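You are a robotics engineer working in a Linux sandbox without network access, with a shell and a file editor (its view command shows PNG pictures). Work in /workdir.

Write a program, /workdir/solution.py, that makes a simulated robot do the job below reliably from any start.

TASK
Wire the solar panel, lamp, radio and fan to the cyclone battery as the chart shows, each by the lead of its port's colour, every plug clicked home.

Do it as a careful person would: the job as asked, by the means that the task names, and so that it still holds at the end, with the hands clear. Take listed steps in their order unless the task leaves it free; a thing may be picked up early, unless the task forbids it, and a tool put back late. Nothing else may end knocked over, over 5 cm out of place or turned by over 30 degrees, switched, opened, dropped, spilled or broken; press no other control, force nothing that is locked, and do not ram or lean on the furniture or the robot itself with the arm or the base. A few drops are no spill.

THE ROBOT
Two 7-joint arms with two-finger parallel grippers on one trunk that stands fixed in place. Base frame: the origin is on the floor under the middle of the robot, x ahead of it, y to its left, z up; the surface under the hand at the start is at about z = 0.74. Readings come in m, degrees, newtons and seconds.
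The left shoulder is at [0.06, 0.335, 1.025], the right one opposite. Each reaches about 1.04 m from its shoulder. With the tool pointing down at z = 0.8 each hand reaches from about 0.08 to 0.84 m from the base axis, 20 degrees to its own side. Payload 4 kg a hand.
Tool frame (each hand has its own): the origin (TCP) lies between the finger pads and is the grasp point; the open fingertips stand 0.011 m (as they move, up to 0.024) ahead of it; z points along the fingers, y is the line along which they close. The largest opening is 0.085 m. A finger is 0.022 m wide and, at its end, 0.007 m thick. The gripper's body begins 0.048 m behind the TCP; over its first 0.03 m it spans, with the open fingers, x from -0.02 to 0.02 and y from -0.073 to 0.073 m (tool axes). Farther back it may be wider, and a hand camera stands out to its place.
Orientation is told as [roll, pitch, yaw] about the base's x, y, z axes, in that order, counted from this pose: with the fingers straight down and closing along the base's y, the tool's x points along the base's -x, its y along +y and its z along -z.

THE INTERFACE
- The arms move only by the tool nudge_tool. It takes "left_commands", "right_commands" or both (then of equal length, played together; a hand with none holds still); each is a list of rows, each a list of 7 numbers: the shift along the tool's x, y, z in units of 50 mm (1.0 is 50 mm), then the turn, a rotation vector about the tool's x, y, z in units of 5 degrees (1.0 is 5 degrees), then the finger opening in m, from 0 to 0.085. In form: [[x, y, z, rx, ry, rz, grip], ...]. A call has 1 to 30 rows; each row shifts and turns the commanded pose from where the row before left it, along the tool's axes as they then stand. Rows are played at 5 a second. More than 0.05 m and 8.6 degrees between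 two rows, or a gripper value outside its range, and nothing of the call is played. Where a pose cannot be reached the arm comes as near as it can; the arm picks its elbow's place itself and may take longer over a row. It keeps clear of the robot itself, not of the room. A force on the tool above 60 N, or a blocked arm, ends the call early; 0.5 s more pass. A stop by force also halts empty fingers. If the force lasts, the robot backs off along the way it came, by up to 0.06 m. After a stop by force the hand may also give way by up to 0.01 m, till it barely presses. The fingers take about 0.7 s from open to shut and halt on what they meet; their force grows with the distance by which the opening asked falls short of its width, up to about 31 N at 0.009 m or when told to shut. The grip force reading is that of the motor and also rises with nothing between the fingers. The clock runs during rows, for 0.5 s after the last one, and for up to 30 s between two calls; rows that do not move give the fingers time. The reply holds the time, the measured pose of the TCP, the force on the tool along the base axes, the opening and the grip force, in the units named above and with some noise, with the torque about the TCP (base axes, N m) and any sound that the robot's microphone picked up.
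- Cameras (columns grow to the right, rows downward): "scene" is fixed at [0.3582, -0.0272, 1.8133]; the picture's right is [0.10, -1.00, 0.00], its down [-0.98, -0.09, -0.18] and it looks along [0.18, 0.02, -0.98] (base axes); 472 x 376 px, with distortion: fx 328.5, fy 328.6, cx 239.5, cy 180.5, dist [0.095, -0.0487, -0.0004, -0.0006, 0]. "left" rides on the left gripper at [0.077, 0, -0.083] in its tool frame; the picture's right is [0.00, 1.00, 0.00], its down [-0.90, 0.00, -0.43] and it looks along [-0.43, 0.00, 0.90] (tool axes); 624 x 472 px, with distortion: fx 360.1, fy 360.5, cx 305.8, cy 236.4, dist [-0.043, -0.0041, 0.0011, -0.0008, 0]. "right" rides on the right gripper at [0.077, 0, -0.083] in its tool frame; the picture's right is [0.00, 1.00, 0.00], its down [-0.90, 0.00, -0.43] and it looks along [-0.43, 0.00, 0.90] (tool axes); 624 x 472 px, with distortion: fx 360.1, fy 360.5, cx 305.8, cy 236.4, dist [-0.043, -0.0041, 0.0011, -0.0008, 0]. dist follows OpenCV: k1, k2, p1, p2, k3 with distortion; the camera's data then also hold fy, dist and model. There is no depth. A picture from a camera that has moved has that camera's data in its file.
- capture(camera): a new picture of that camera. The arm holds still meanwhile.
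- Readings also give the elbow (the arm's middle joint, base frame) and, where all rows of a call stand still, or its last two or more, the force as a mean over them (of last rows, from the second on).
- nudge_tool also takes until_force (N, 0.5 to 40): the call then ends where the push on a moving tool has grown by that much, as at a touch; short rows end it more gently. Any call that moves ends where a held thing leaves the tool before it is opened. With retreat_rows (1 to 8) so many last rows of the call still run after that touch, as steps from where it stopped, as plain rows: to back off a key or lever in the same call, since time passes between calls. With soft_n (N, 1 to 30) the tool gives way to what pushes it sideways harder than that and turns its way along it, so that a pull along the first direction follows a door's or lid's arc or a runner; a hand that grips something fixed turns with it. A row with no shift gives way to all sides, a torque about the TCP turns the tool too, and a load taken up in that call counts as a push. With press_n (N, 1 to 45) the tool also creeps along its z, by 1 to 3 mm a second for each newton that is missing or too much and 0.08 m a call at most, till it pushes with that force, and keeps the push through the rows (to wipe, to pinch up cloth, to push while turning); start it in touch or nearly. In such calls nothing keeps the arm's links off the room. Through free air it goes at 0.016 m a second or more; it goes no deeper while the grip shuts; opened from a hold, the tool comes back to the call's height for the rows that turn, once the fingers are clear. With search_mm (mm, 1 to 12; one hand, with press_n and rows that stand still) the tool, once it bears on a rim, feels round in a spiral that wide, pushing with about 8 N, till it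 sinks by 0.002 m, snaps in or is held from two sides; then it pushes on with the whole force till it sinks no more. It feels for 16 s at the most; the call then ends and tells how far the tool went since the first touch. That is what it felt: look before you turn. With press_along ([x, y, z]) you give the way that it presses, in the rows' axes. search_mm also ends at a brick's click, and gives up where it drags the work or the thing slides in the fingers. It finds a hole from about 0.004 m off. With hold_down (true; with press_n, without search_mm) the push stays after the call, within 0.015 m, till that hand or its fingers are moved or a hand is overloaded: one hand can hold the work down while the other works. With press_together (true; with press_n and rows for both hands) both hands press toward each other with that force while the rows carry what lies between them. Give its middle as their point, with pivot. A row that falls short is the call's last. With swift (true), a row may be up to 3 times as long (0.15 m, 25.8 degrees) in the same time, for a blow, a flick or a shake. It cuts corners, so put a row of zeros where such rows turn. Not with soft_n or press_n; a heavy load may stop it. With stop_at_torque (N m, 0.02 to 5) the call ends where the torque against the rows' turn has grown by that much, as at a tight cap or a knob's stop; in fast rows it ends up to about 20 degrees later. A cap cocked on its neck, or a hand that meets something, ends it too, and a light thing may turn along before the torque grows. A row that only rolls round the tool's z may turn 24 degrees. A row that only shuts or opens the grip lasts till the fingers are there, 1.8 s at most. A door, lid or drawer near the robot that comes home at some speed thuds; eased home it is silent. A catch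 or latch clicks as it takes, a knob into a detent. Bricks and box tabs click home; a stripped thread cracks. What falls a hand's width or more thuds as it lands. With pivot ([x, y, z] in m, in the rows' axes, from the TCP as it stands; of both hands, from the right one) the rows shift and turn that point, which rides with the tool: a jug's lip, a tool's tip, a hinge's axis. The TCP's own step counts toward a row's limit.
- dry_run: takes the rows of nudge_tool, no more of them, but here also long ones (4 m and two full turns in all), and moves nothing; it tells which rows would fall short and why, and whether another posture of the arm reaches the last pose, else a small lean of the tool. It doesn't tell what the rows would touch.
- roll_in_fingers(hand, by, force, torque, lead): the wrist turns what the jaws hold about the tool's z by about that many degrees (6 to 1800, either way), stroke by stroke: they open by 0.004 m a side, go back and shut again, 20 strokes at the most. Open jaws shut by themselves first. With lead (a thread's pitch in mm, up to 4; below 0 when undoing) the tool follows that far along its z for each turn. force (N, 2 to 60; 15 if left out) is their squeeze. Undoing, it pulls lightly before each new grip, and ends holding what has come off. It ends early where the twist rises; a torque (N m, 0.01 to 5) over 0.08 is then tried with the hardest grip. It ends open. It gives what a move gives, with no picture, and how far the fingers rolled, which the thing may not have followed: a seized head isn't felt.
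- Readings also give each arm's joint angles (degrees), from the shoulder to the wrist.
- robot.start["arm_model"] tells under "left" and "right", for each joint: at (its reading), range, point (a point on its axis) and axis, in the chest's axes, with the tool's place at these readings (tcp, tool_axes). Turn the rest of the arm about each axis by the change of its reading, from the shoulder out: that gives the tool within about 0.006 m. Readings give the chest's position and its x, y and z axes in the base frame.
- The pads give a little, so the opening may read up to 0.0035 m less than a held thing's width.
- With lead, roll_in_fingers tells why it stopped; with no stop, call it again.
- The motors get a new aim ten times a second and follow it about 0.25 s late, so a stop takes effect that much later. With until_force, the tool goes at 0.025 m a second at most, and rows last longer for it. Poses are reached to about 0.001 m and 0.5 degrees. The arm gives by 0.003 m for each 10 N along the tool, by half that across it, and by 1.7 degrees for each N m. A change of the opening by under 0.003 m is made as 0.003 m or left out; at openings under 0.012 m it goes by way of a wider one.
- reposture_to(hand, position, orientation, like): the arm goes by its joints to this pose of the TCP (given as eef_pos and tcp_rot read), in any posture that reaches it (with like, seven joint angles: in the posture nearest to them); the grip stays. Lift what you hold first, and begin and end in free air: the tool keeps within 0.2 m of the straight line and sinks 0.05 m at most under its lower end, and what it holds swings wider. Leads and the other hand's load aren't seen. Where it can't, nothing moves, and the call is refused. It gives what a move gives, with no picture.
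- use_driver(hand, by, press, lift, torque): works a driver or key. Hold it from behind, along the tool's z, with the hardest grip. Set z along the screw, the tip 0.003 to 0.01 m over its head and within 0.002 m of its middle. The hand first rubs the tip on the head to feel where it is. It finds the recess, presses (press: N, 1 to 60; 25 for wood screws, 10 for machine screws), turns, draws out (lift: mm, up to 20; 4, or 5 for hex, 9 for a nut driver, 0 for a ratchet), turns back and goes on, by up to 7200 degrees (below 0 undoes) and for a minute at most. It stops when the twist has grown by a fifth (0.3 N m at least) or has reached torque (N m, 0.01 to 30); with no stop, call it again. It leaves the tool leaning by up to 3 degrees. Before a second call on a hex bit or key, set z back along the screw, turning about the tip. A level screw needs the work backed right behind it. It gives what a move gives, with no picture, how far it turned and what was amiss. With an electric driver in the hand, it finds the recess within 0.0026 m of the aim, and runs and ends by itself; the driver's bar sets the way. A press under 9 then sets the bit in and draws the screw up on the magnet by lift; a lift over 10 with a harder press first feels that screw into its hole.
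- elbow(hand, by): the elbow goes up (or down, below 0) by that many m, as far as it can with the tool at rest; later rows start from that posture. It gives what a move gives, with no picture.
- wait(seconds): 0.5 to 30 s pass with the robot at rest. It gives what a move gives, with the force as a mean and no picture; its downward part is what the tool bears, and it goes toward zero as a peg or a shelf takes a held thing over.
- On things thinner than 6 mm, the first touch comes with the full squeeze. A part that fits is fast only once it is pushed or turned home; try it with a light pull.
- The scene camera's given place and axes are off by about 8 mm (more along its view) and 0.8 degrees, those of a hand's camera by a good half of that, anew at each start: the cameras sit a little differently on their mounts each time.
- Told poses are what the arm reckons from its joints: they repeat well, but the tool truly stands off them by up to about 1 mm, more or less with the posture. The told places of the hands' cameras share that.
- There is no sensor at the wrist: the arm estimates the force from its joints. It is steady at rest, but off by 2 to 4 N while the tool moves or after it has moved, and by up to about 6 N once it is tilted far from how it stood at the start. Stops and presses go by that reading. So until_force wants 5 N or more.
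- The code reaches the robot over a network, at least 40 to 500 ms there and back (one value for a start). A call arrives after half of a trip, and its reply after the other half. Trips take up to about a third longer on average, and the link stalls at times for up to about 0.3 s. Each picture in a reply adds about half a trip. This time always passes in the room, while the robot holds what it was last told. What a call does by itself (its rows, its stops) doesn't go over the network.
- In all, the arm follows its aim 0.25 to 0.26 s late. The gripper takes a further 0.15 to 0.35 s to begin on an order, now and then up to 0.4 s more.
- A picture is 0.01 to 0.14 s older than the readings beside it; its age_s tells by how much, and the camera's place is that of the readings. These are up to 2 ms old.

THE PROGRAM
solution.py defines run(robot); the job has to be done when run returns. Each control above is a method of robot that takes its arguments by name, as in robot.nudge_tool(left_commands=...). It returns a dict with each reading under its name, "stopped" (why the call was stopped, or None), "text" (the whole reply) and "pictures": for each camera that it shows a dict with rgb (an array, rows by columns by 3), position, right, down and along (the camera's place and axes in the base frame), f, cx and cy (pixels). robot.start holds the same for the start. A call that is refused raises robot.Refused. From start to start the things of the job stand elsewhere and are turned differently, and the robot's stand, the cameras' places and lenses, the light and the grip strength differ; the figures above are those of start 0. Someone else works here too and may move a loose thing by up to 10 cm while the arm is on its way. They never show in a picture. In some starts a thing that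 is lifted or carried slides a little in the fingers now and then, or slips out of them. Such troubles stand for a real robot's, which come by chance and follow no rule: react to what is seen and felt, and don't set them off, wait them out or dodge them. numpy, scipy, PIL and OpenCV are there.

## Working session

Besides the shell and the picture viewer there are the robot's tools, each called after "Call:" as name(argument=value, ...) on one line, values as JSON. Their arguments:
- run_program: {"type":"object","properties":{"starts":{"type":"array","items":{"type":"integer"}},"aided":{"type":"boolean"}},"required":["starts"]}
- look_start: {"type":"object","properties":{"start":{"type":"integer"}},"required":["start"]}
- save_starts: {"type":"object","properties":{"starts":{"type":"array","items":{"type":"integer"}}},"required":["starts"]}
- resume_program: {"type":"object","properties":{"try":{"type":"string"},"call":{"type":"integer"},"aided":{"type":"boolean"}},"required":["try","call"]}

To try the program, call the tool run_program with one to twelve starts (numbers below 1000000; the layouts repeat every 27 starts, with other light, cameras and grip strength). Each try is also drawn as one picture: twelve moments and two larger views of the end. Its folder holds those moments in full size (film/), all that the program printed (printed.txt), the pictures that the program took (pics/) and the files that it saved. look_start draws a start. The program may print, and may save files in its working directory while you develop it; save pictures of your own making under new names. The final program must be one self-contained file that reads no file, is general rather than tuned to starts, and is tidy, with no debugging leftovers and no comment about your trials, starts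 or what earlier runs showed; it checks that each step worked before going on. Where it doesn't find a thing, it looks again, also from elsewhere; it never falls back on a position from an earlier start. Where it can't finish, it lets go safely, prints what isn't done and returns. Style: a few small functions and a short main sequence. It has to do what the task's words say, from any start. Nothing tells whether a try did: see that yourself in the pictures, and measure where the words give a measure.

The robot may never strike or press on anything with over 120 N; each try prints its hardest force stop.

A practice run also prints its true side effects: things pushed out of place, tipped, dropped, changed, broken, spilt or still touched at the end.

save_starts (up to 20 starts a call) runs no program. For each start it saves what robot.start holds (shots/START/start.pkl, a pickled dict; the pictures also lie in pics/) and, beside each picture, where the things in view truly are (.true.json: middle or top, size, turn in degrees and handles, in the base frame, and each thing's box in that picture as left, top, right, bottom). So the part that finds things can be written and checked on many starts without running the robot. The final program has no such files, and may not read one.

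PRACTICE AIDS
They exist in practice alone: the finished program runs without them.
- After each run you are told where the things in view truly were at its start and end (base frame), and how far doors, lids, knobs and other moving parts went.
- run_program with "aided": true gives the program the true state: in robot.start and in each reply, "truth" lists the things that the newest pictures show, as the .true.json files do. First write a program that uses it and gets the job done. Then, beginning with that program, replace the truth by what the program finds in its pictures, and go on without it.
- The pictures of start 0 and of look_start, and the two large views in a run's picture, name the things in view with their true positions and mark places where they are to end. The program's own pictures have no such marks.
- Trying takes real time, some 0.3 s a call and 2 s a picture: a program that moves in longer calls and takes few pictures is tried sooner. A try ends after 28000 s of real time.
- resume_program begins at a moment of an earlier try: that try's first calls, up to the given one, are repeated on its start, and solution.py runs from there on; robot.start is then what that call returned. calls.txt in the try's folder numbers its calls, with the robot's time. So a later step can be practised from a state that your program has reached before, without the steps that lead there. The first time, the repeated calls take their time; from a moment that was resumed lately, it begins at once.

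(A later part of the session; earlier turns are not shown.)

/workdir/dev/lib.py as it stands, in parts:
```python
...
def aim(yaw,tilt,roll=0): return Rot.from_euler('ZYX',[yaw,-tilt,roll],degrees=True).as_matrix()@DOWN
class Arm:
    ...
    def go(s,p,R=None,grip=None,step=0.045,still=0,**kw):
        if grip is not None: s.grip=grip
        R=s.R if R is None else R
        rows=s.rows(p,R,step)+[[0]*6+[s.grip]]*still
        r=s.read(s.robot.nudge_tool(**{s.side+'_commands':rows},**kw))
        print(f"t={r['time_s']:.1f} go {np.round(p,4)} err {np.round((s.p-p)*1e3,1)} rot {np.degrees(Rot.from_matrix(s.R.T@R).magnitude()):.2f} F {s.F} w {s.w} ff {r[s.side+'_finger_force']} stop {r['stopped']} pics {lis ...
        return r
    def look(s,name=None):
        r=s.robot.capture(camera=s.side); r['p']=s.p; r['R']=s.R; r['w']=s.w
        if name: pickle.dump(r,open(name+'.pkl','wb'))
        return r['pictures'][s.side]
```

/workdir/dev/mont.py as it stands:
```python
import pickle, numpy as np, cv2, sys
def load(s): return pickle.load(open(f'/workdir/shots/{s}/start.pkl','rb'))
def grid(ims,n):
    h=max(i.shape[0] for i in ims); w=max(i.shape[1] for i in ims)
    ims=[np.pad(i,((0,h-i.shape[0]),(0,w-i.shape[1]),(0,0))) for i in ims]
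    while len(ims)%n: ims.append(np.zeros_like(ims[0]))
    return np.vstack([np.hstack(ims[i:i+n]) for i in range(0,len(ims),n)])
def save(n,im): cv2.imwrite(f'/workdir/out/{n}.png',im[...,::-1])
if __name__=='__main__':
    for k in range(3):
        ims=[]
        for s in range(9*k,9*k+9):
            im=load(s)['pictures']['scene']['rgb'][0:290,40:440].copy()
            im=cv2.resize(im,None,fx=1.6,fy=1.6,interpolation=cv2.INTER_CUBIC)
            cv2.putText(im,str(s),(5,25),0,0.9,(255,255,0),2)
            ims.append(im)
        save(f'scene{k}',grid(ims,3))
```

Call:
run_program(starts=[1], aided=true)

```text
start 1: the program ran to its end; ended at 21 s after 17 calls; force stops 0; side effects: none; picture: runs/005_start1/film.png
truly, at the start (base frame, m): red lead middle [0.367, 0.181, 0.743]; red plug middle [0.494, 0.036, 0.746], turned -87.0 degrees; red plug middle [0.464, 0.346, 0.746], turned -87.0 degrees; yellow lead middle [0.374, 0.166, 0.743]; yellow plug middle [0.424, 0.086, 0.746], turned -113.0 degrees; yellow plug middle [0.457, 0.192, 0.746], turned -114.0 degrees; blue lead middle [0.376, -0.126, 0.743]; blue plug middle [0.464, -0.081, 0.746], turned -100.0 degrees; blue plug middle [0.431, -0.202, 0.746], turned -100.0 degrees; green lead middle [0.329, -0.221, 0.742]; green plug middle [0.393, -0.036, 0.746], turned -72.0 degrees; green plug middle [0.48, -0.346, 0.746], turned -72.0 degrees; storm radio middle [0.574, -0.195, 0.808], turned -84.0 degrees; battery fan middle [0.587, -0.348, 0.838], turned -94.0 degrees; storm lamp middle [0.572, 0.174, 0.827], turned -81.0 degrees; cyclone battery middle [0.605, 0.0, 0.835], turned -90.0 degrees
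truly, at the end (base frame, m): red lead middle [0.367, 0.181, 0.743]; red plug middle [0.494, 0.036, 0.746], turned -87.0 degrees; yellow lead middle [0.374, 0.166, 0.743]; yellow plug middle [0.424, 0.086, 0.746], turned -113.0 degrees; yellow plug middle [0.457, 0.192, 0.746], turned -114.0 degrees; blue lead middle [0.376, -0.126, 0.743]; blue plug middle [0.464, -0.081, 0.746], turned -100.0 degrees; blue plug middle [0.431, -0.202, 0.746], turned -100.0 degrees; green lead middle [0.329, -0.221, 0.742]; green plug middle [0.393, -0.036, 0.746], turned -72.0 degrees; green plug middle [0.48, -0.346, 0.746], turned -72.0 degrees; storm lamp middle [0.572, 0.174, 0.827], turned -81.0 degrees; solar panel middle [0.595, 0.338, 0.862], turned -94.0 degrees; cyclone battery middle [0.605, 0.0, 0.835], turned -90.0 degrees; storm radio middle [0.574, -0.195, 0.808], turned -84.0 degrees; battery fan middle [0.587, -0.348, 0.838], turned -94.0 degrees
 'every row is in reach', 'every row is in reach': '', 'truth': [{'name': 'red lead', 'centre': [0.367, 0.181, 0.743], 'corners': [[0.346, 0.321, 0.742], [0.377, 0.039, 0.742], [0.471, 0.035, 0.746], [0.441, 0.345, 0.746]], 'top_z': 0.746}, {'name': 'red plug', 'centre': [0.494, 0.036, 0.746], 'size': [0.013, 0.013, 0.05], 'yaw': -87.0, 'tilt': 90, 'foot_top_z': [0.74, 0.753]}, {'name': 'red plug', 'centre': [0.464, 0.346, 0.746], 'size': [0.013, 0.013, 0.05], 'yaw': -87.0, 'tilt': 90, 'foot_top_z': [0.74, 0.753]}, {'name': 'yellow lead', 'centre': [0.374, 0.166, 0.743], 'corners': [[0.347, 0.129, 0.742], [0.403, 0.095, 0.746], [0.436, 0.201, 0.746], [0.378, 0.214, 0.742]], 'top_z': 0.746}, {'name': 'yellow plug', 'centre': [0.424, 0.086, 0.746], 'size': [0.013, 0.013, 0.05], 'yaw': -113.0, 'tilt': 90, 'foot_top_z': [0.74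, 0.753]}, {'name': 'yellow plug', 'centre': [0.457, 0.192, 0.746], 'size': [0.013, 0.013, 0.05], 'yaw': -114.0, 'tilt': 90, 'foot_top_z': [0.74, 0.753]}, {'name': 'blue lead', 'centre': [0.376, -0.126, 0.743], 'corners': [[0.35, -0.17, 0.742], [0.408, -0.198, 0.746], [0.442, -0.077, 0.746], [0.371, -0.076, 0.742]], 'top_z': 0.746}, {'name': 'blue plug', 'centre': [0.464, -0.081, 0.746], 'size': [0.013, 0.013, 0.05], 'yaw': -100.0, 'tilt': 90, 'foot_top_z': [0.74, 0.753]}, {'name': 'blue plug', 'centre': [0.431, -0.202, 0.746], 'size': [0.013, 0.013, 0.05], 'yaw': -100.0, 'tilt': 90, 'foot_top_z': [0.74, 0.753]}, {'name': 'green lead', 'centre': [0.329, -0.221, 0.742], 'corners': [[0.281, -0.083, 0.742], [0.36, -0.366, 0.742], [0.458, -0.353, 0.746], [0.372, -0.043, 0.746]], 'top_z': 0.746}, {'name': 'green plug', 'centre': [0.393, -0.036, 0.746], 'size': [0.013, 0.013, 0.05], 'yaw': -72.0, 'tilt': 90, 'foot_top_z': [0.74, 0.753]}, {'name': 'green plug', 'centre': [0.48, -0.346, 0.746], 'size': [0.013, 0.013, 0.05], 'yaw': -72.0, 'tilt': 90, 'foot_top_z': [0.74, 0.753]}, {'name': 'storm lamp', 'centre': [0.572, 0.174, 0.827], 'size': [0.085, 0.1, 0.174], 'yaw': -81.0, 'tilt': 0, 'foot_top_z': [0.74, 0.914]}, {'name': 'solar panel', 'centre': [0.595, 0.338, 0.862], 'size': [0.15, 0.1, 0.244], 'yaw': -94.0, 'tilt': 0, 'foot_top_z': [0.74, 0.984]}, {'name': 'cyclone battery', 'centre': [0.605, 0.0, 0.835], 'size': [0.2, 0.1, 0.189], 'yaw': -90.0, 'tilt': 0, 'foot_top_z': [0.74, 0.929]}, {'name': 'storm radio', 'centre': [0.574, -0.195, 0.808], 'size': [0.12, 0.1, 0.137], 'yaw': -84.0, 'tilt': 0, 'foot_top_z': [0.74, 0.877]}], 'pictures': {}}
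```

```bash
cd /workdir; ls runs/005_start1 runs/005_start1/*/; cut -c1-400 runs/005_start1/printed.txt; cat runs/005_start1/calls.txt | cut -c1-200; python3 - <<'E'
import sys; sys.path.insert(0,'dev')
from mont import *
ims=[pickle.load(open(f'runs/005_start1/a{i}.pkl','rb'))['pictures']['left']['rgb'][::-1,::-1] for i in range(1,7)]
save('a',grid(ims,3))
E
```

```text
runs/005_start1:
a0.pkl
a1.pkl
a2.pkl
a3.pkl
a4.pkl
a5.pkl
a6.pkl
calls.txt
film
film.png
pics
printed.txt
solution.py

runs/005_start1/film/:
00_0s.png
01_0s.png
02_6s.png
03_6s.png
04_6s.png
05_6s.png
06_17s.png
07_17s.png
08_17s.png
09_17s.png
10_21s.png
11_21s.png

runs/005_start1/pics/:
000_left.json
000_left.png
000_right.json
000_right.png
000_scene.json
000_scene.png
002_left.json
002_left.png
003_left.json
003_left.png
005_left.json
005_left.png
008_left.json
008_left.png
010_left.json
010_left.png
012_left.json
012_left.png
015_left.json
015_left.png
017_left.json
017_left.png
/workdir/runs/005_start1 ['Refused', 'start']
t=2.3 go [0.4  0.17 0.9 ] err [-0.5  0.5 -0.2] rot 0.41 F [-0.5  2.1  1.4] w 0.0853 ff 0.1 stop None pics []
dict_keys(['stopped', 'text', 'taken', 'truth', 'pictures']) taken
t=4.5 go [0.48 0.16 0.8 ] err [ 1.7 -0.4  0.8] rot 0.26 F [-0.1  1.1  0.4] w 0.0853 ff 0.1 stop None pics []
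t=5.7 go [0.5   0.163 0.785] err [-0.6  0.3 -0.5] rot 0.36 F [0.4 1.2 0.8] w 0.0853 ff 0.0 stop None pics []
t=7.6 go [0.5  0.04 0.8 ] err [ 0.5 -0.5  0.4] rot 0.41 F [0.2 2.  1.7] w 0.0853 ff 0.1 stop None pics []
t=9.8 go [0.45 0.19 0.8 ] err [-0.4  0.2  0.1] rot 0.32 F [0.5 0.8 0.5] w 0.03 ff 0.1 stop None pics []
t=17.0 go [0.43  0.19  0.775] err [-1.3 -0.1 -0.4] rot 0.51 F [0.2 0.3 1.1] w 0.0848 ff 0.1 stop None pics []
t=19.9 go [0.43 0.19 0.8 ] err [ 1.6  0.  -0.3] rot 0.52 F [0.9 0.8 1.4] w 0.0 ff 30.1 stop None pics []
{'stopped': None, 'text': 'left hand would fall short: row 1 (row 1: joint 4 at its end (1 is at the shoulder); short by 0.422 m and 11.0 degrees; no clear posture reaches the last pose from here)', 'left hand would fall short': 'row 1 (row 1: joint 4 at its end (1 is at the shoulder); short by 0.422 m and 11.0 degrees; no clear posture reaches the last pose from here)', 'truth': [{'name': 'red le
{'stopped': None, 'text': 'every row is in reach', 'every row is in reach': '', 'truth': [{'name': 'red lead', 'centre': [0.367, 0.181, 0.743], 'corners': [[0.346, 0.321, 0.742], [0.377, 0.039, 0.742], [0.471, 0.035, 0.746], [0.441, 0.345, 0.746]], 'top_z': 0.746}, {'name': 'red plug', 'centre': [0.494, 0.036, 0.746], 'size': [0.013, 0.013, 0.05], 'yaw': -87.0, 'tilt': 90, 'foot_top_z': [0.74, 0.7
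1 2.3 s nudge_tool
2 2.5 s capture
3 2.8 s capture
4 4.5 s nudge_tool
5 4.7 s capture
6 5.7 s nudge_tool
7 5.9 s capture
8 7.6 s nudge_tool
9 7.8 s capture
10 9.8 s nudge_tool
11 10.0 s capture
12 17.0 s nudge_tool
13 17.2 s capture
14 19.9 s nudge_tool
15 20.1 s capture
16 20.5 s dry_run
17 20.7 s dry_run
```

View /workdir/out/a.png

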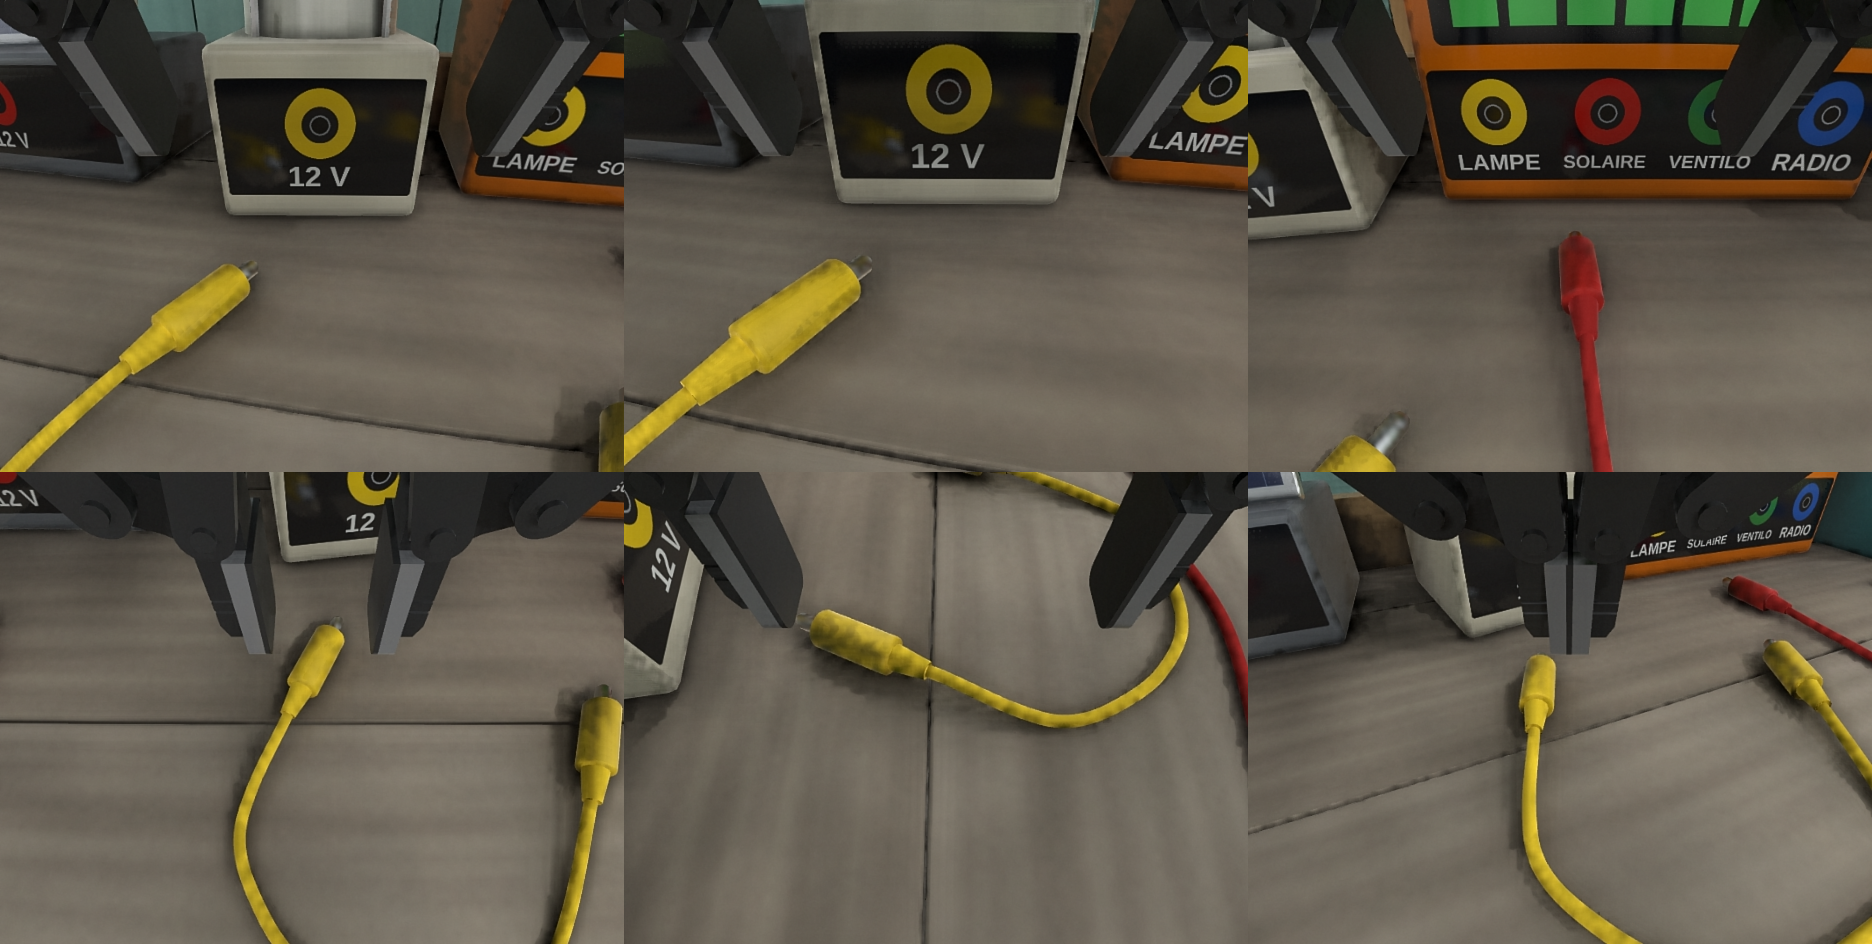

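View /workdir/runs/005_start1/film.png

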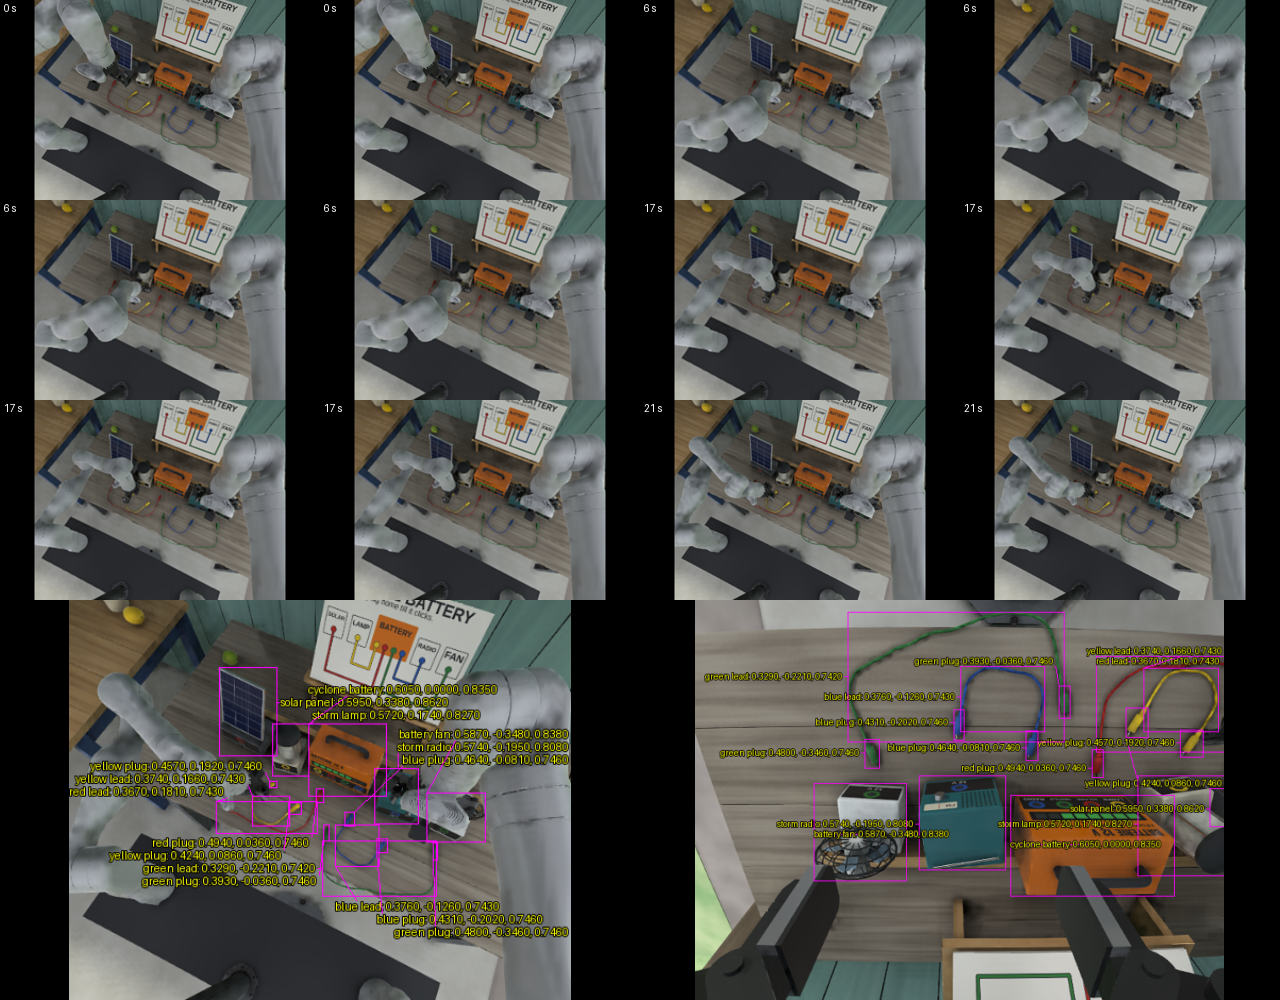

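```bash
cd /workdir; cat > dev/vis0.py <<'E'
import numpy as np, cv2, pickle
from scipy.spatial.transform import Rotation as Rot
from scipy.optimize import least_squares
from scipy.ndimage import map_coordinates
class View:
    def __init__(s,pic,fix=np.zeros(6)):
        s.pic=pic; s.rgb=pic['rgb']; s.K=np.array([[pic['f'],0,pic['cx']],[0,pic['fy'],pic['cy']],[0,0,1.]]); s.d=np.array(pic['dist'],float); s.mount(fix)
    def mount(s,fix):
        M=np.array([s.pic[k] for k in ('right','down','along')],float); u,_,v=np.linalg.svd(M); M=u@v
        s.p=np.array(s.pic['position'])+M.T@fix[:3]; s.M=Rot.from_rotvec(fix[3:]).as_matrix()@M; return s
    def px(s,P):
        q=(np.asarray(P)-s.p)@s.M.T; x,y=q[...,0]/q[...,2],q[...,1]/q[...,2]; r=x*x+y*y; k1,k2,p1,p2,k3=s.d
        g=1+r*(k1+r*(k2+r*k3))
        return np.stack([(x*g+2*p1*x*y+p2*(r+2*x*x))*s.K[0,0]+s.K[0,2],(y*g+p1*(r+2*y*y)+2*p2*x*y)*s.K[1,1]+s.K[1,2]],-1)
    def rays(s,uv):
        n=cv2.undistortPoints(np.asarray(uv,float).reshape(-1,1,2),s.K,s.d).reshape(-1,2); return np.c_[n,np.ones(len(n))]@s.M
    def hit(s,uv,P,n):
        d=s.rays(uv); return s.p+d*(((np.asarray(P)-s.p)@n)/(d@n))[:,None]
    def at(s,img,uv): return map_coordinates(img,[uv[...,1],uv[...,0]],order=1,mode='nearest')
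def ring_edges(v,c,yaw,ri,ro):
    a=np.linspace(0,2*np.pi,64,endpoint=False); e=np.array([-np.sin(yaw),np.cos(yaw),0]); z=np.array([0,0,1.])
    dirs=np.cos(a)[:,None]*e+np.sin(a)[:,None]*z; img=v.rgb.max(2).astype(float); out=[]
    for r0,sg in((ri,1),(ro,-1)):
        r=r0+np.linspace(-.002,.002,41); prof=v.at(img,v.px(c+dirs[:,None]*r[:,None]))
        g=sg*np.gradient(prof,axis=1); g=np.maximum(g-0.5*g.max(1,keepdims=True),0); rr=(g*r).sum(1)/(g.sum(1)+1e-9)
        ok=sg*(prof[:,-1]-prof[:,0])>30
        out.append(v.px(c+dirs*rr[:,None])[ok])
    return out
E
cat > dev/t1.py <<'E'
import sys; sys.path.insert(0,'dev')
from vis0 import *
V=[View(pickle.load(open(f'runs/005_start1/a{i}.pkl','rb'))['pictures']['left']) for i in range(7)]
for i,(x,y) in ((1,(320,123)),(2,(325,89)),(3,(245,112)),(3,(360,111)),(3,(582,113))):
    for z in (0.77,0.775,0.78): print(i,V[i].hit([[623-x,471-y]],[0,0,z],np.array([0,0,1.])).round(4))
E
python3 dev/t1.py; python3 - <<'E'
import sys; sys.path.insert(0,'/workdir/dev')
from mont import *
ims=[pickle.load(open(f'/workdir/runs/005_start1/a{i}.pkl','rb'))['pictures']['left']['rgb'][::-1,::-1] for i in range(0,7)]
z=lambda im,x,y,w,h,k: cv2.resize(im[y:y+h,x:x+w],None,fx=k,fy=k,interpolation=cv2.INTER_CUBIC)
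save('a',grid([ims[0],z(ims[5],150,110,208,157,3),z(ims[2],265,30,156,118,4),z(ims[4],540,200,84,157,3)],2))
E
```

```text
1 [[0.5817 0.1723 0.77  ]]
1 [[0.5655 0.1699 0.775 ]]
1 [[0.5494 0.1676 0.78  ]]
2 [[0.6119 0.1754 0.77  ]]
2 [[0.5888 0.1723 0.775 ]]
2 [[0.5658 0.1693 0.78  ]]
3 [[0.6198 0.084  0.77  ]]
3 [[0.602  0.0804 0.775 ]]
3 [[0.5843 0.0768 0.78  ]]
3 [[0.6202 0.0121 0.77  ]]
3 [[0.6024 0.0142 0.775 ]]
3 [[0.5846 0.0162 0.78  ]]
3 [[ 0.6196 -0.1297  0.77  ]]
3 [[ 0.6018 -0.1166  0.775 ]]
3 [[ 0.5841 -0.1035  0.78  ]]
```

View /workdir/out/a.png

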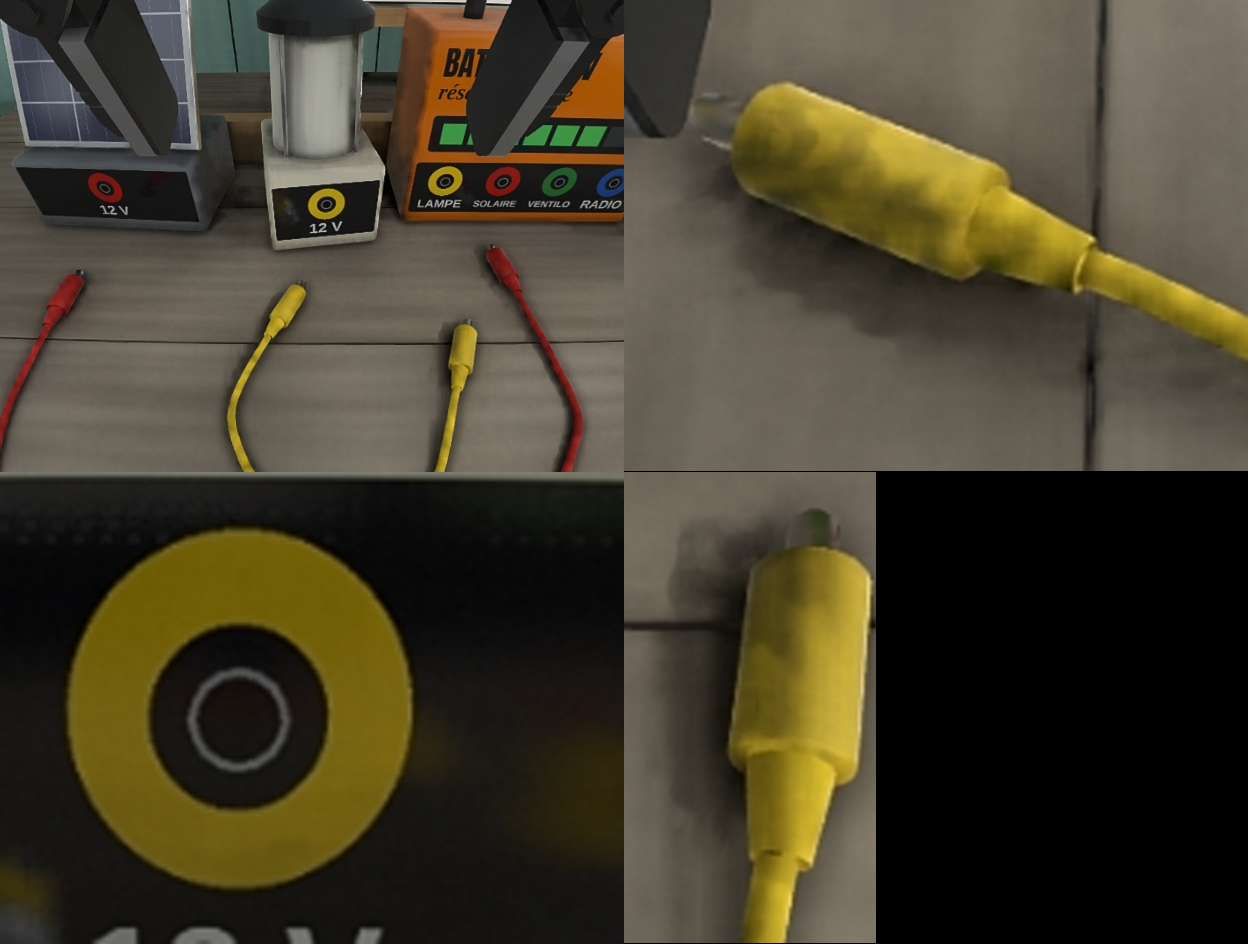

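```bash
cd /workdir; cat > dev/t2.py <<'E'
import sys,json; sys.path.insert(0,'dev')
from vis0 import *
from mont import *
S={}
for s in range(30):
  for h in('left','right'):
    v=View(load(s)['pictures'][h]); hsv=cv2.cvtColor(v.rgb.astype(np.float32)/255,cv2.COLOR_RGB2HSV)
    row={}
    for t in json.load(open(f'shots/{s}/pics/000_{h}.true.json'))['things']:
        if 'plug' in t['name'] and 'box' in t:
            x0,y0,x1,y1=t['box']; 
            if min(x0,y0)<5 or x1>620 or y1>290: continue
            w=hsv[y0-3:y1+3,x0-3:x1+3].reshape(-1,3); c=w[:,1]*w[:,2]; k=np.argsort(-c)[:len(c)//8]
            m=np.median(np.c_[(w[k,0]+60)%360-60,w[k,1:]],0); S.setdefault(t['name'],[]).append(m)
    tb=v.rgb[150:250].reshape(-1,3); m=np.median(tb,0); S.setdefault('table',[]).append(np.r_[m,(m.max()-m.min())/m.max()])
    f=v.rgb[400:440,60:100].astype(float); S.setdefault('noise',[]).append([(f-cv2.GaussianBlur(f,(0,0),2)).std()])
for k,a in S.items(): print(k,len(a),'\n',np.percentile(a,[0,5,50,95,100],axis=0).round(2).T)
E
python3 dev/t2.py
```

```text
red plug 90 
 [[-2.61 -0.75  0.62  2.    2.4 ]
 [ 0.63  0.65  0.7   0.75  0.78]
 [ 0.38  0.45  0.53  0.59  0.7 ]]
yellow plug 108 
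 [[45.63 47.1  49.76 53.1  58.93]
 [ 0.69  0.72  0.75  0.79  0.82]
 [ 0.45  0.58  0.69  0.79  0.84]]
blue plug 112 
 [[219.38 220.1  220.99 221.78 223.49]
 [  0.58   0.63   0.68   0.72   0.75]
 [  0.35   0.42   0.53   0.63   0.67]]
green plug 90 
 [[116.57 125.51 130.48 137.54 146.9 ]
 [  0.43   0.46   0.5    0.53   0.54]
 [  0.27   0.33   0.39   0.47   0.51]]
table 60 
 [[7.5000e+01 7.8900e+01 1.0400e+02 1.1905e+02 1.2300e+02]
 [6.5000e+01 7.8850e+01 9.7000e+01 1.1005e+02 1.1600e+02]
 [5.2000e+01 6.2950e+01 8.8000e+01 1.0210e+02 1.0900e+02]
 [3.0000e-02 8.0000e-02 1.4000e-01 3.2000e-01 5.0000e-01]]
noise 60 
 [[ 1.08  1.7   4.29 10.35 14.03]]
```

```bash
cd /workdir; cat >> dev/lib.py <<'E'
def truth(robot,r=None):
    T=list(robot.start['truth'])
    return T
def battery_of(T):
    for t in T:
        if 'battery'==t['name'].split()[-1]: return np.array(t['centre'])
    return np.array([.6,0,.8])
CAM=np.array([0.0775,0,-0.083]); AX=np.array([-0.43,0,0.903])
def see(target,dist,R,off=8):
    ax=Rot.from_euler('y',-off,degrees=True).apply(AX)
    return np.array(target)-R@(CAM+dist*ax)
E
cat > solution.py <<'E'
import sys,os; sys.path.insert(0,'/workdir/dev')
from lib import *
def run(robot):
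    A={s:Arm(robot,s) for s in('left','right')}
    b=battery_of(robot.start['truth']); tg=np.array([b[0]-.05,b[1],.788])
    for s,g in(('left',1),('right',-1)): A[s].go([.42,g*.45,1.15],aim(0,0))
    for s,g in(('left',1),('right',-1)):
        a=A[s]; a.go([.36,g*.12,1.05],aim(0,10),still=2); a.look(s+'0')
        for i,(yaw,tilt,roll,d) in enumerate([(0,15,0,.28),(35,20,0,.24),(-35,20,0,.24),(0,35,0,.22),(0,5,0,.24),(0,20,25,.24),(0,20,-25,.24),(0,25,0,.19)]):
            R=aim(yaw,tilt,roll); r=a.go(see(tg,d,R),R,still=3); print('   ',r[s+'_joint angles']); a.look(s+str(i+1))
        a.go([.36,g*.12,1.05],aim(0,10)); a.go([.42,g*.45,1.15],aim(0,0))
E
```

```text
(no output)
```

Call:
run_program(starts=[2,4,9], aided=true)

```text
start 2: the program ran to its end; ended at 63 s after 42 calls; force stops 0; side effects: none; picture: runs/006_start2/film.png
truly, at the start (base frame, m): red lead middle [0.245, 0.114, 0.729]; red plug middle [0.353, -0.043, 0.746], turned -94.0 degrees; red plug middle [0.355, 0.266, 0.746], turned -92.0 degrees; yellow lead middle [0.348, 0.003, 0.743]; yellow plug middle [0.442, -0.028, 0.746], turned -70.0 degrees; yellow plug middle [0.393, 0.071, 0.746], turned -70.0 degrees; blue lead middle [0.362, -0.178, 0.743]; blue plug middle [0.454, -0.143, 0.746], turned -106.0 degrees; blue plug middle [0.408, -0.259, 0.746], turned -106.0 degrees; green lead middle [0.296, -0.256, 0.743]; green plug middle [0.397, -0.088, 0.746], turned -84.0 degrees; green plug middle [0.417, -0.409, 0.746], turned -84.0 degrees; storm lamp middle [0.539, 0.113, 0.827], turned -85.0 degrees; cyclone battery middle [0.555, -0.05, 0.835], turned -90.0 degrees; storm radio middle [0.547, -0.238, 0.808], turned -81.0 degrees; battery fan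 middle [0.544, -0.395, 0.838], turned -89.0 degrees
truly, at the end (base frame, m): red lead middle [0.245, 0.114, 0.729]; red plug middle [0.353, -0.043, 0.746], turned -94.0 degrees; red plug middle [0.355, 0.266, 0.746], turned -92.0 degrees; yellow lead middle [0.348, 0.003, 0.743]; yellow plug middle [0.442, -0.028, 0.746], turned -70.0 degrees; yellow plug middle [0.393, 0.071, 0.746], turned -70.0 degrees; blue lead middle [0.362, -0.178, 0.743]; blue plug middle [0.454, -0.143, 0.746], turned -106.0 degrees; blue plug middle [0.408, -0.259, 0.746], turned -106.0 degrees; green lead middle [0.296, -0.256, 0.743]; green plug middle [0.397, -0.088, 0.746], turned -84.0 degrees; green plug middle [0.417, -0.409, 0.746], turned -84.0 degrees; battery fan middle [0.544, -0.395, 0.838], turned -89.0 degrees; solar panel middle [0.544, 0.276, 0.862], turned -87.0 degrees; storm radio middle [0.547, -0.238, 0.808], turned -81.0 degrees
.4] w 0.0851 ff 0.0 stop None pics []
    [20.6, 45.5, -48.7, 82.7, 40.5, 66.5, 103.8]
t=24.4 go [ 0.4171 -0.0996  0.8691] err [-0.   0.3 -0.6] rot 0.36 F [ 1.8 -1.1  2.1] w 0.0851 ff 0.1 stop None pics []
    [51.2, 57.9, -32.2, 62.4, 50.7, 91.0, 89.0]
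t=27.4 go [ 4.171e-01 -4.000e-04  8.691e-01] err [-0.2 -0.3  1.1] rot 0.15 F [ 0.8 -1.8  0.2] w 0.0851 ff 0.0 stop None pics []
    [1.6, 34.5, -49.5, 124.7, 95.2, 17.5, 55.8]
t=29.6 go [ 0.4484 -0.05    0.8449] err [ 0.6  0.1 -0.6] rot 0.37 F [-0.2 -0.7 -0.8] w 0.0851 ff 0.0 stop None pics []
    [28.1, 45.6, -44.0, 101.1, 71.3, 54.4, 70.4]
t=31.8 go [0.36 0.12 1.05] err [-1.6 -1.   0.4] rot 0.20 F [ 1.7  0.2 -0.3] w 0.0851 ff 0.1 stop None pics []
t=34.1 go [0.42 0.45 1.15] err [-0.5  0.5  1.4] rot 0.37 F [ 1.2 -1.  -0.1] w 0.0851 ff 0.0 stop None pics []
t=37.5 go [ 0.36 -0.12  1.05] err [-0.9 -0.6  0.1] rot 0.23 F [ 0.  -2.8  0.3] w 0.0851 ff 0.0 stop None pics []
t=39.8 go [ 0.3917 -0.05    0.9136] err [ 0.4 -0.2  0.2] rot 0.28 F [ 0.7 -1.9 -0.9] w 0.0851 ff 0.0 stop None pics []
    [8.4, 30.9, -56.2, 110.4, 49.2, 54.1, 90.3]
t=42.2 go [ 0.4299 -0.1026  0.8794] err [-0.1 -0.1  0.2] rot 0.10 F [ 0.7 -1.3 -1. ] w 0.0851 ff 0.1 stop None pics []
    [-14.0, 34.6, -62.9, 122.3, 64.6, 35.4, 123.2]
t=45.4 go [0.4299 0.0026 0.8794] err [-0.7  0.  -0.2] rot 0.19 F [-1.5 -2.4  0.8] w 0.0851 ff 0.1 stop None pics []
    [30.0, 41.8, -39.9, 93.3, 50.6, 66.5, 55.0]
t=47.8 go [ 0.4114 -0.05    0.8452] err [0.5 0.1 0.4] rot 0.27 F [-1.1 -1.   0.3] w 0.0851 ff 0.1 stop None pics []
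    [33.0, 35.0, -33.9, 126.8, 91.0, 47.7, 40.6]
t=50.4 go [ 0.4401 -0.05    0.9   ] err [ 0.4  0.1 -0.1] rot 0.34 F [ 0.6 -1.2 -0.7] w 0.0851 ff 0.1 stop None pics []
    [2.1, 43.2, -61.1, 96.9, 46.5, 64.4, 102.5]
t=53.0 go [ 0.4171 -0.0996  0.8691] err [-0.1  0.2  0.3] rot 0.22 F [ 1.4 -0.9 -0.9] w 0.0851 ff 0.0 stop None pics []
    [-27.5, 42.8, -70.8, 133.0, 97.5, 25.6, 67.9]
t=55.8 go [ 4.171e-01 -4.000e-04  8.691e-01] err [-0.7 -0.5 -0.3] rot 0.42 F [-1.9 -1.9  1.2] w 0.0851 ff 0.0 stop None pics []
    [34.3, 53.6, -49.2, 85.7, 60.7, 88.9, 77.6]
t=58.1 go [ 0.4484 -0.05    0.8449] err [ 0.3  0.4 -0.1] rot 0.45 F [-1.  -0.6 -0.5] w 0.0851 ff 0.1 stop None pics []
    [10.7, 43.7, -55.2, 115.8, 81.0, 54.6, 64.5]
t=60.1 go [ 0.36 -0.12  1.05] err [ 0.2 -0.5  0.2] rot 0.18 F [ 0.5 -0.8 -0.6] w 0.0851 ff 0.1 stop None pics []
t=63.0 go [ 0.42 -0.45  1.15] err [1.  1.2 0.7] rot 0.14 F [-0.4 -0.7  0.2] w 0.0851 ff 0.1 stop None pics []

start 4: the program ran to its end; ended at 63 s after 42 calls; force stops 0; side effects: none; picture: runs/006_start4/film.png
truly, at the start (base frame, m): red lead middle [0.253, 0.108, 0.743]; red plug middle [0.374, -0.042, 0.746], turned -89.0 degrees; red plug middle [0.355, 0.27, 0.746], turned -89.0 degrees; yellow lead middle [0.283, 0.09, 0.743]; yellow plug middle [0.369, 0.052, 0.746], turned -80.0 degrees; yellow plug middle [0.338, 0.158, 0.746], turned -80.0 degrees; blue lead middle [0.277, -0.194, 0.743]; blue plug middle [0.353, -0.13, 0.746], turned -87.0 degrees; blue plug middle [0.348, -0.255, 0.746], turned -87.0 degrees; green lead middle [0.267, -0.274, 0.743]; green plug middle [0.345, -0.093, 0.746], turned -76.0 degrees; green plug middle [0.409, -0.408, 0.746], turned -76.0 degrees; storm lamp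 middle [0.505, 0.13, 0.827], turned -90.0 degrees; cyclone battery middle [0.48, -0.042, 0.835], turned -89.0 degrees; solar panel middle [0.475, 0.277, 0.862], turned -81.0 degrees; storm radio middle [0.488, -0.236, 0.808], turned -89.0 degrees
truly, at the end (base frame, m): red lead middle [0.253, 0.108, 0.743]; red plug middle [0.374, -0.042, 0.746], turned -89.0 degrees; red plug middle [0.355, 0.27, 0.746], turned -89.0 degrees; yellow lead middle [0.283, 0.09, 0.743]; yellow plug middle [0.369, 0.052, 0.746], turned -80.0 degrees; yellow plug middle [0.338, 0.158, 0.746], turned -80.0 degrees; blue lead middle [0.277, -0.194, 0.743]; blue plug middle [0.353, -0.13, 0.746], turned -87.0 degrees; blue plug middle [0.348, -0.255, 0.746], turned -87.0 degrees; green lead middle [0.267, -0.274, 0.743]; green plug middle [0.345, -0.093, 0.746], turned -76.0 degrees; green plug middle [0.409, -0.408, 0.746], turned -76.0 degrees; battery fan middle [0.506, -0.374, 0.838], turned -90.0 degrees; solar panel middle [0.475, 0.277, 0.862], turned -81.0 degrees; storm radio middle [0.488, -0.236, 0.808], turned -89.0 degrees
ot 0.10 F [ 0.9 -0.1 -1.7] w 0.0853 ff 0.0 stop None pics []
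    [19.7, 42.4, -56.5, 94.3, 44.1, 64.5, 91.0]
t=23.6 go [ 0.3421 -0.0916  0.8691] err [-0.1  0.5 -0.3] rot 0.27 F [ 0.6  0.2 -3.6] w 0.0853 ff 0.1 stop None pics []
    [52.4, 55.4, -39.4, 72.7, 51.4, 91.5, 77.5]
t=26.9 go [0.3421 0.0076 0.8691] err [-0.4  0.3  0.6] rot 0.54 F [-2.5 -1.1 -1.5] w 0.0853 ff 0.1 stop None pics []
    [4.7, 31.0, -55.1, 135.3, 109.9, 23.6, 30.9]
t=29.4 go [ 0.3734 -0.042   0.8449] err [-0.6 -0.3 -0.3] rot 0.14 F [-1.3  0.  -1.2] w 0.0853 ff 0.0 stop None pics []
    [34.1, 41.8, -44.8, 109.7, 71.2, 55.3, 58.7]
t=31.5 go [0.36 0.12 1.05] err [-0.1 -0.5  0.9] rot 0.37 F [ 0.6 -0.1 -1.2] w 0.0853 ff 0.1 stop None pics []
t=33.9 go [0.42 0.45 1.15] err [-0.3 -0.1  0.9] rot 0.10 F [ 0.7 -0.4 -0.2] w 0.0853 ff 0.0 stop None pics []
t=36.6 go [ 0.36 -0.12  1.05] err [ 1.2  1.  -2.7] rot 0.49 F [ 0.5 -0.9  1. ] w 0.0853 ff 0.2 stop None pics []
t=39.1 go [ 0.3167 -0.042   0.9136] err [-0.3 -0.6  1.1] rot 0.34 F [ 0.1 -1.9 -0.2] w 0.0853 ff 0.1 stop None pics []
    [15.2, 25.5, -57.0, 117.1, 46.0, 52.4, 81.3]
t=41.7 go [ 0.3549 -0.0946  0.8794] err [-0.  -0.4 -0. ] rot 0.43 F [ 0.5 -1.8  1.3] w 0.0853 ff 0.0 stop None pics []
    [-7.1, 25.8, -61.0, 132.2, 66.4, 29.3, 109.5]
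t=45.0 go [0.3549 0.0106 0.8794] err [-0.4 -0.1 -1.1] rot 0.53 F [-0.5 -1.9 -0.5] w 0.0853 ff 0.0 stop None pics []
    [37.0, 38.4, -39.5, 99.8, 47.7, 65.5, 47.1]
t=47.6 go [ 0.3364 -0.042   0.8452] err [-0.2  0.4  0.3] rot 0.35 F [ 1.8 -2.9  2. ] w 0.0853 ff 0.0 stop None pics []
    [44.5, 34.1, -35.8, 130.9, 84.7, 52.9, 31.3]
t=50.2 go [ 0.3651 -0.042   0.9   ] err [-0.2 -0.5 -0. ] rot 0.40 F [ 1.3 -0.5  0. ] w 0.0853 ff 0.1 stop None pics []
    [3.1, 40.1, -66.9, 106.9, 47.6, 61.7, 90.8]
t=53.0 go [ 0.3421 -0.0916  0.8691] err [ 0.4  0.4 -0.1] rot 0.10 F [ 0.6 -0.5  1.5] w 0.0853 ff 0.0 stop None pics []
    [-22.2, 38.9, -75.2, 144.0, 111.3, 31.3, 41.6]
t=56.2 go [0.3421 0.0076 0.8691] err [-0.2  0.4 -0.5] rot 0.19 F [ 1.1 -2.1 -0.7] w 0.0853 ff 0.0 stop None pics []
    [40.3, 51.7, -50.0, 90.8, 56.0, 88.8, 68.7]
t=58.5 go [ 0.3734 -0.042   0.8449] err [0.1 0.  1.1] rot 0.21 F [ 1.2 -1.6  0.4] w 0.0853 ff 0.1 stop None pics []
    [19.4, 39.8, -55.0, 122.9, 79.0, 55.4, 53.1]
t=60.5 go [ 0.36 -0.12  1.05] err [ 0.2 -0.9 -0.8] rot 0.50 F [1.  0.  0.8] w 0.0853 ff 0.0 stop None pics []
t=63.0 go [ 0.42 -0.45  1.15] err [-0.7 -0.2  0.7] rot 0.25 F [-0.2 -0.3 -0.1] w 0.0853 ff 0.2 stop None pics []

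start 9: the program ran to its end; ended at 63 s after 42 calls; force stops 0; side effects: none; picture: runs/006_start9/film.png
truly, at the start (base frame, m): red lead middle [0.443, 0.193, 0.743]; red plug middle [0.53, 0.022, 0.746], turned -101.0 degrees; red plug middle [0.576, 0.33, 0.746], turned -101.0 degrees; yellow lead middle [0.479, 0.174, 0.743]; yellow plug middle [0.544, 0.106, 0.746], turned -102.0 degrees; yellow plug middle [0.555, 0.216, 0.746], turned -102.0 degrees; blue lead middle [0.507, -0.126, 0.743]; blue plug middle [0.581, -0.061, 0.746], turned -85.0 degrees; blue plug middle [0.58, -0.186, 0.746], turned -85.0 degrees; green lead middle [0.473, -0.187, 0.743]; green plug middle [0.589, -0.029, 0.746], turned -89.0 degrees; green plug middle [0.582, -0.35, 0.746], turned -89.0 degrees; storm lamp middle [0.681, 0.193, 0.827], turned -81.0 degrees; cyclone battery middle [0.692, 0.005, 0.835], turned -87.0 degrees
truly, at the end (base frame, m): red lead middle [0.443, 0.193, 0.743]; red plug middle [0.53, 0.022, 0.746], turned -101.0 degrees; red plug middle [0.576, 0.33, 0.746], turned -101.0 degrees; yellow lead middle [0.479, 0.174, 0.743]; yellow plug middle [0.544, 0.106, 0.746], turned -102.0 degrees; yellow plug middle [0.555, 0.216, 0.746], turned -102.0 degrees; blue lead middle [0.507, -0.126, 0.743]; blue plug middle [0.581, -0.061, 0.746], turned -85.0 degrees; blue plug middle [0.58, -0.186, 0.746], turned -85.0 degrees; green lead middle [0.473, -0.187, 0.743]; green plug middle [0.589, -0.029, 0.746], turned -89.0 degrees; green plug middle [0.582, -0.35, 0.746], turned -89.0 degrees
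 -0.1 -0. ] rot 0.14 F [-2.2  1.2 -0.2] w 0.0853 ff 0.2 stop None pics []
    [15.4, 50.8, -40.1, 65.9, 35.5, 70.5, 125.4]
t=25.1 go [ 0.5541 -0.0446  0.8691] err [0.4 0.1 0. ] rot 0.27 F [-1.3 -0.1 -0.7] w 0.0853 ff 0.1 stop None pics []
    [42.5, 59.7, -23.7, 54.3, 49.7, 86.0, 106.4]
t=27.8 go [0.5541 0.0546 0.8691] err [ 0.1 -0.1  0. ] rot 0.19 F [-1.3  1.4 -0.1] w 0.0853 ff 0.0 stop None pics []
    [-11.1, 42.9, -47.5, 107.4, 48.6, 17.4, 120.7]
t=29.9 go [0.5854 0.005  0.8449] err [ 0.1  0.  -0.3] rot 0.37 F [-1.6 -0.5  0.2] w 0.0853 ff 0.1 stop None pics []
    [25.3, 44.4, -23.4, 90.6, 55.1, 40.0, 98.8]
t=32.2 go [0.36 0.12 1.05] err [-0.3 -0.1  1. ] rot 0.29 F [-1.2  0.6 -0.6] w 0.0853 ff 0.1 stop None pics []
t=36.5 go [0.42 0.45 1.15] err [ 1.5 -0.7 -0.4] rot 0.20 F [-1.9 -0.5  0.6] w 0.0853 ff 0.0 stop None pics []
t=39.2 go [ 0.36 -0.12  1.05] err [-0.5  0.6 -1.9] rot 0.32 F [-0.9  0.9 -0.5] w 0.0853 ff 0.1 stop None pics []
t=41.7 go [0.5287 0.005  0.9136] err [ 0.6 -1.3 -0.7] rot 0.56 F [-0.9  0.   0.3] w 0.0853 ff 0.0 stop None pics []
    [13.6, 44.9, -49.6, 83.4, 50.8, 63.7, 105.1]
t=44.0 go [ 0.5669 -0.0476  0.8794] err [ 0.4  0.6 -0. ] rot 0.32 F [-1.4  0.2 -0.5] w 0.0853 ff 0.1 stop None pics []
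    [-6.3, 49.4, -59.8, 94.8, 60.5, 47.5, 140.5]
t=47.1 go [0.5669 0.0576 0.8794] err [-0.  -0.8 -0.2] rot 0.50 F [-0.4 -1.4 -0.6] w 0.0853 ff 0.0 stop None pics []
    [32.0, 55.1, -35.0, 62.1, 50.7, 75.2, 74.5]
t=49.4 go [0.5484 0.005  0.8452] err [-0.3  0.4  0.7] rot 0.51 F [0.  1.8 0.8] w 0.0853 ff 0.0 stop None pics []
    [26.8, 44.2, -31.3, 102.1, 82.5, 45.4, 67.8]
t=51.6 go [0.5771 0.005  0.9   ] err [-0.1  0.3 -0.4] rot 0.51 F [-0.8  2.3 -0.8] w 0.0853 ff 0.0 stop None pics []
    [11.5, 56.7, -56.4, 64.6, 50.0, 76.9, 117.7]
t=53.7 go [ 0.5541 -0.0446  0.8691] err [-0.3  0.1  0.3] rot 0.47 F [-1.5  1.2 -1.2] w 0.0853 ff 0.2 stop None pics []
    [-18.8, 56.0, -69.6, 106.2, 77.2, 35.9, 98.5]
t=56.4 go [0.5541 0.0546 0.8691] err [-0.  -0.2  0.3] rot 0.36 F [-2.3  1.2 -0.7] w 0.0853 ff 0.1 stop None pics []
    [36.7, 65.1, -45.5, 52.0, 67.0, 95.0, 101.4]
t=58.5 go [0.5854 0.005  0.8449] err [ 0.  -0.3  0.1] rot 0.27 F [-0.3  1.2  0.5] w 0.0853 ff 0.0 stop None pics []
    [11.8, 55.1, -53.3, 88.3, 77.1, 59.4, 88.4]
t=60.8 go [ 0.36 -0.12  1.05] err [-0.5  0.3 -0.1] rot 0.61 F [-1.1  0.4 -2.2] w 0.0853 ff 0.1 stop None pics []
t=63.0 go [ 0.42 -0.45  1.15] err [-0.6  0.6  0.2] rot 0.79 F [ 0.3  3.2 -2.8] w 0.0853 ff 0.0 stop None pics []
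```

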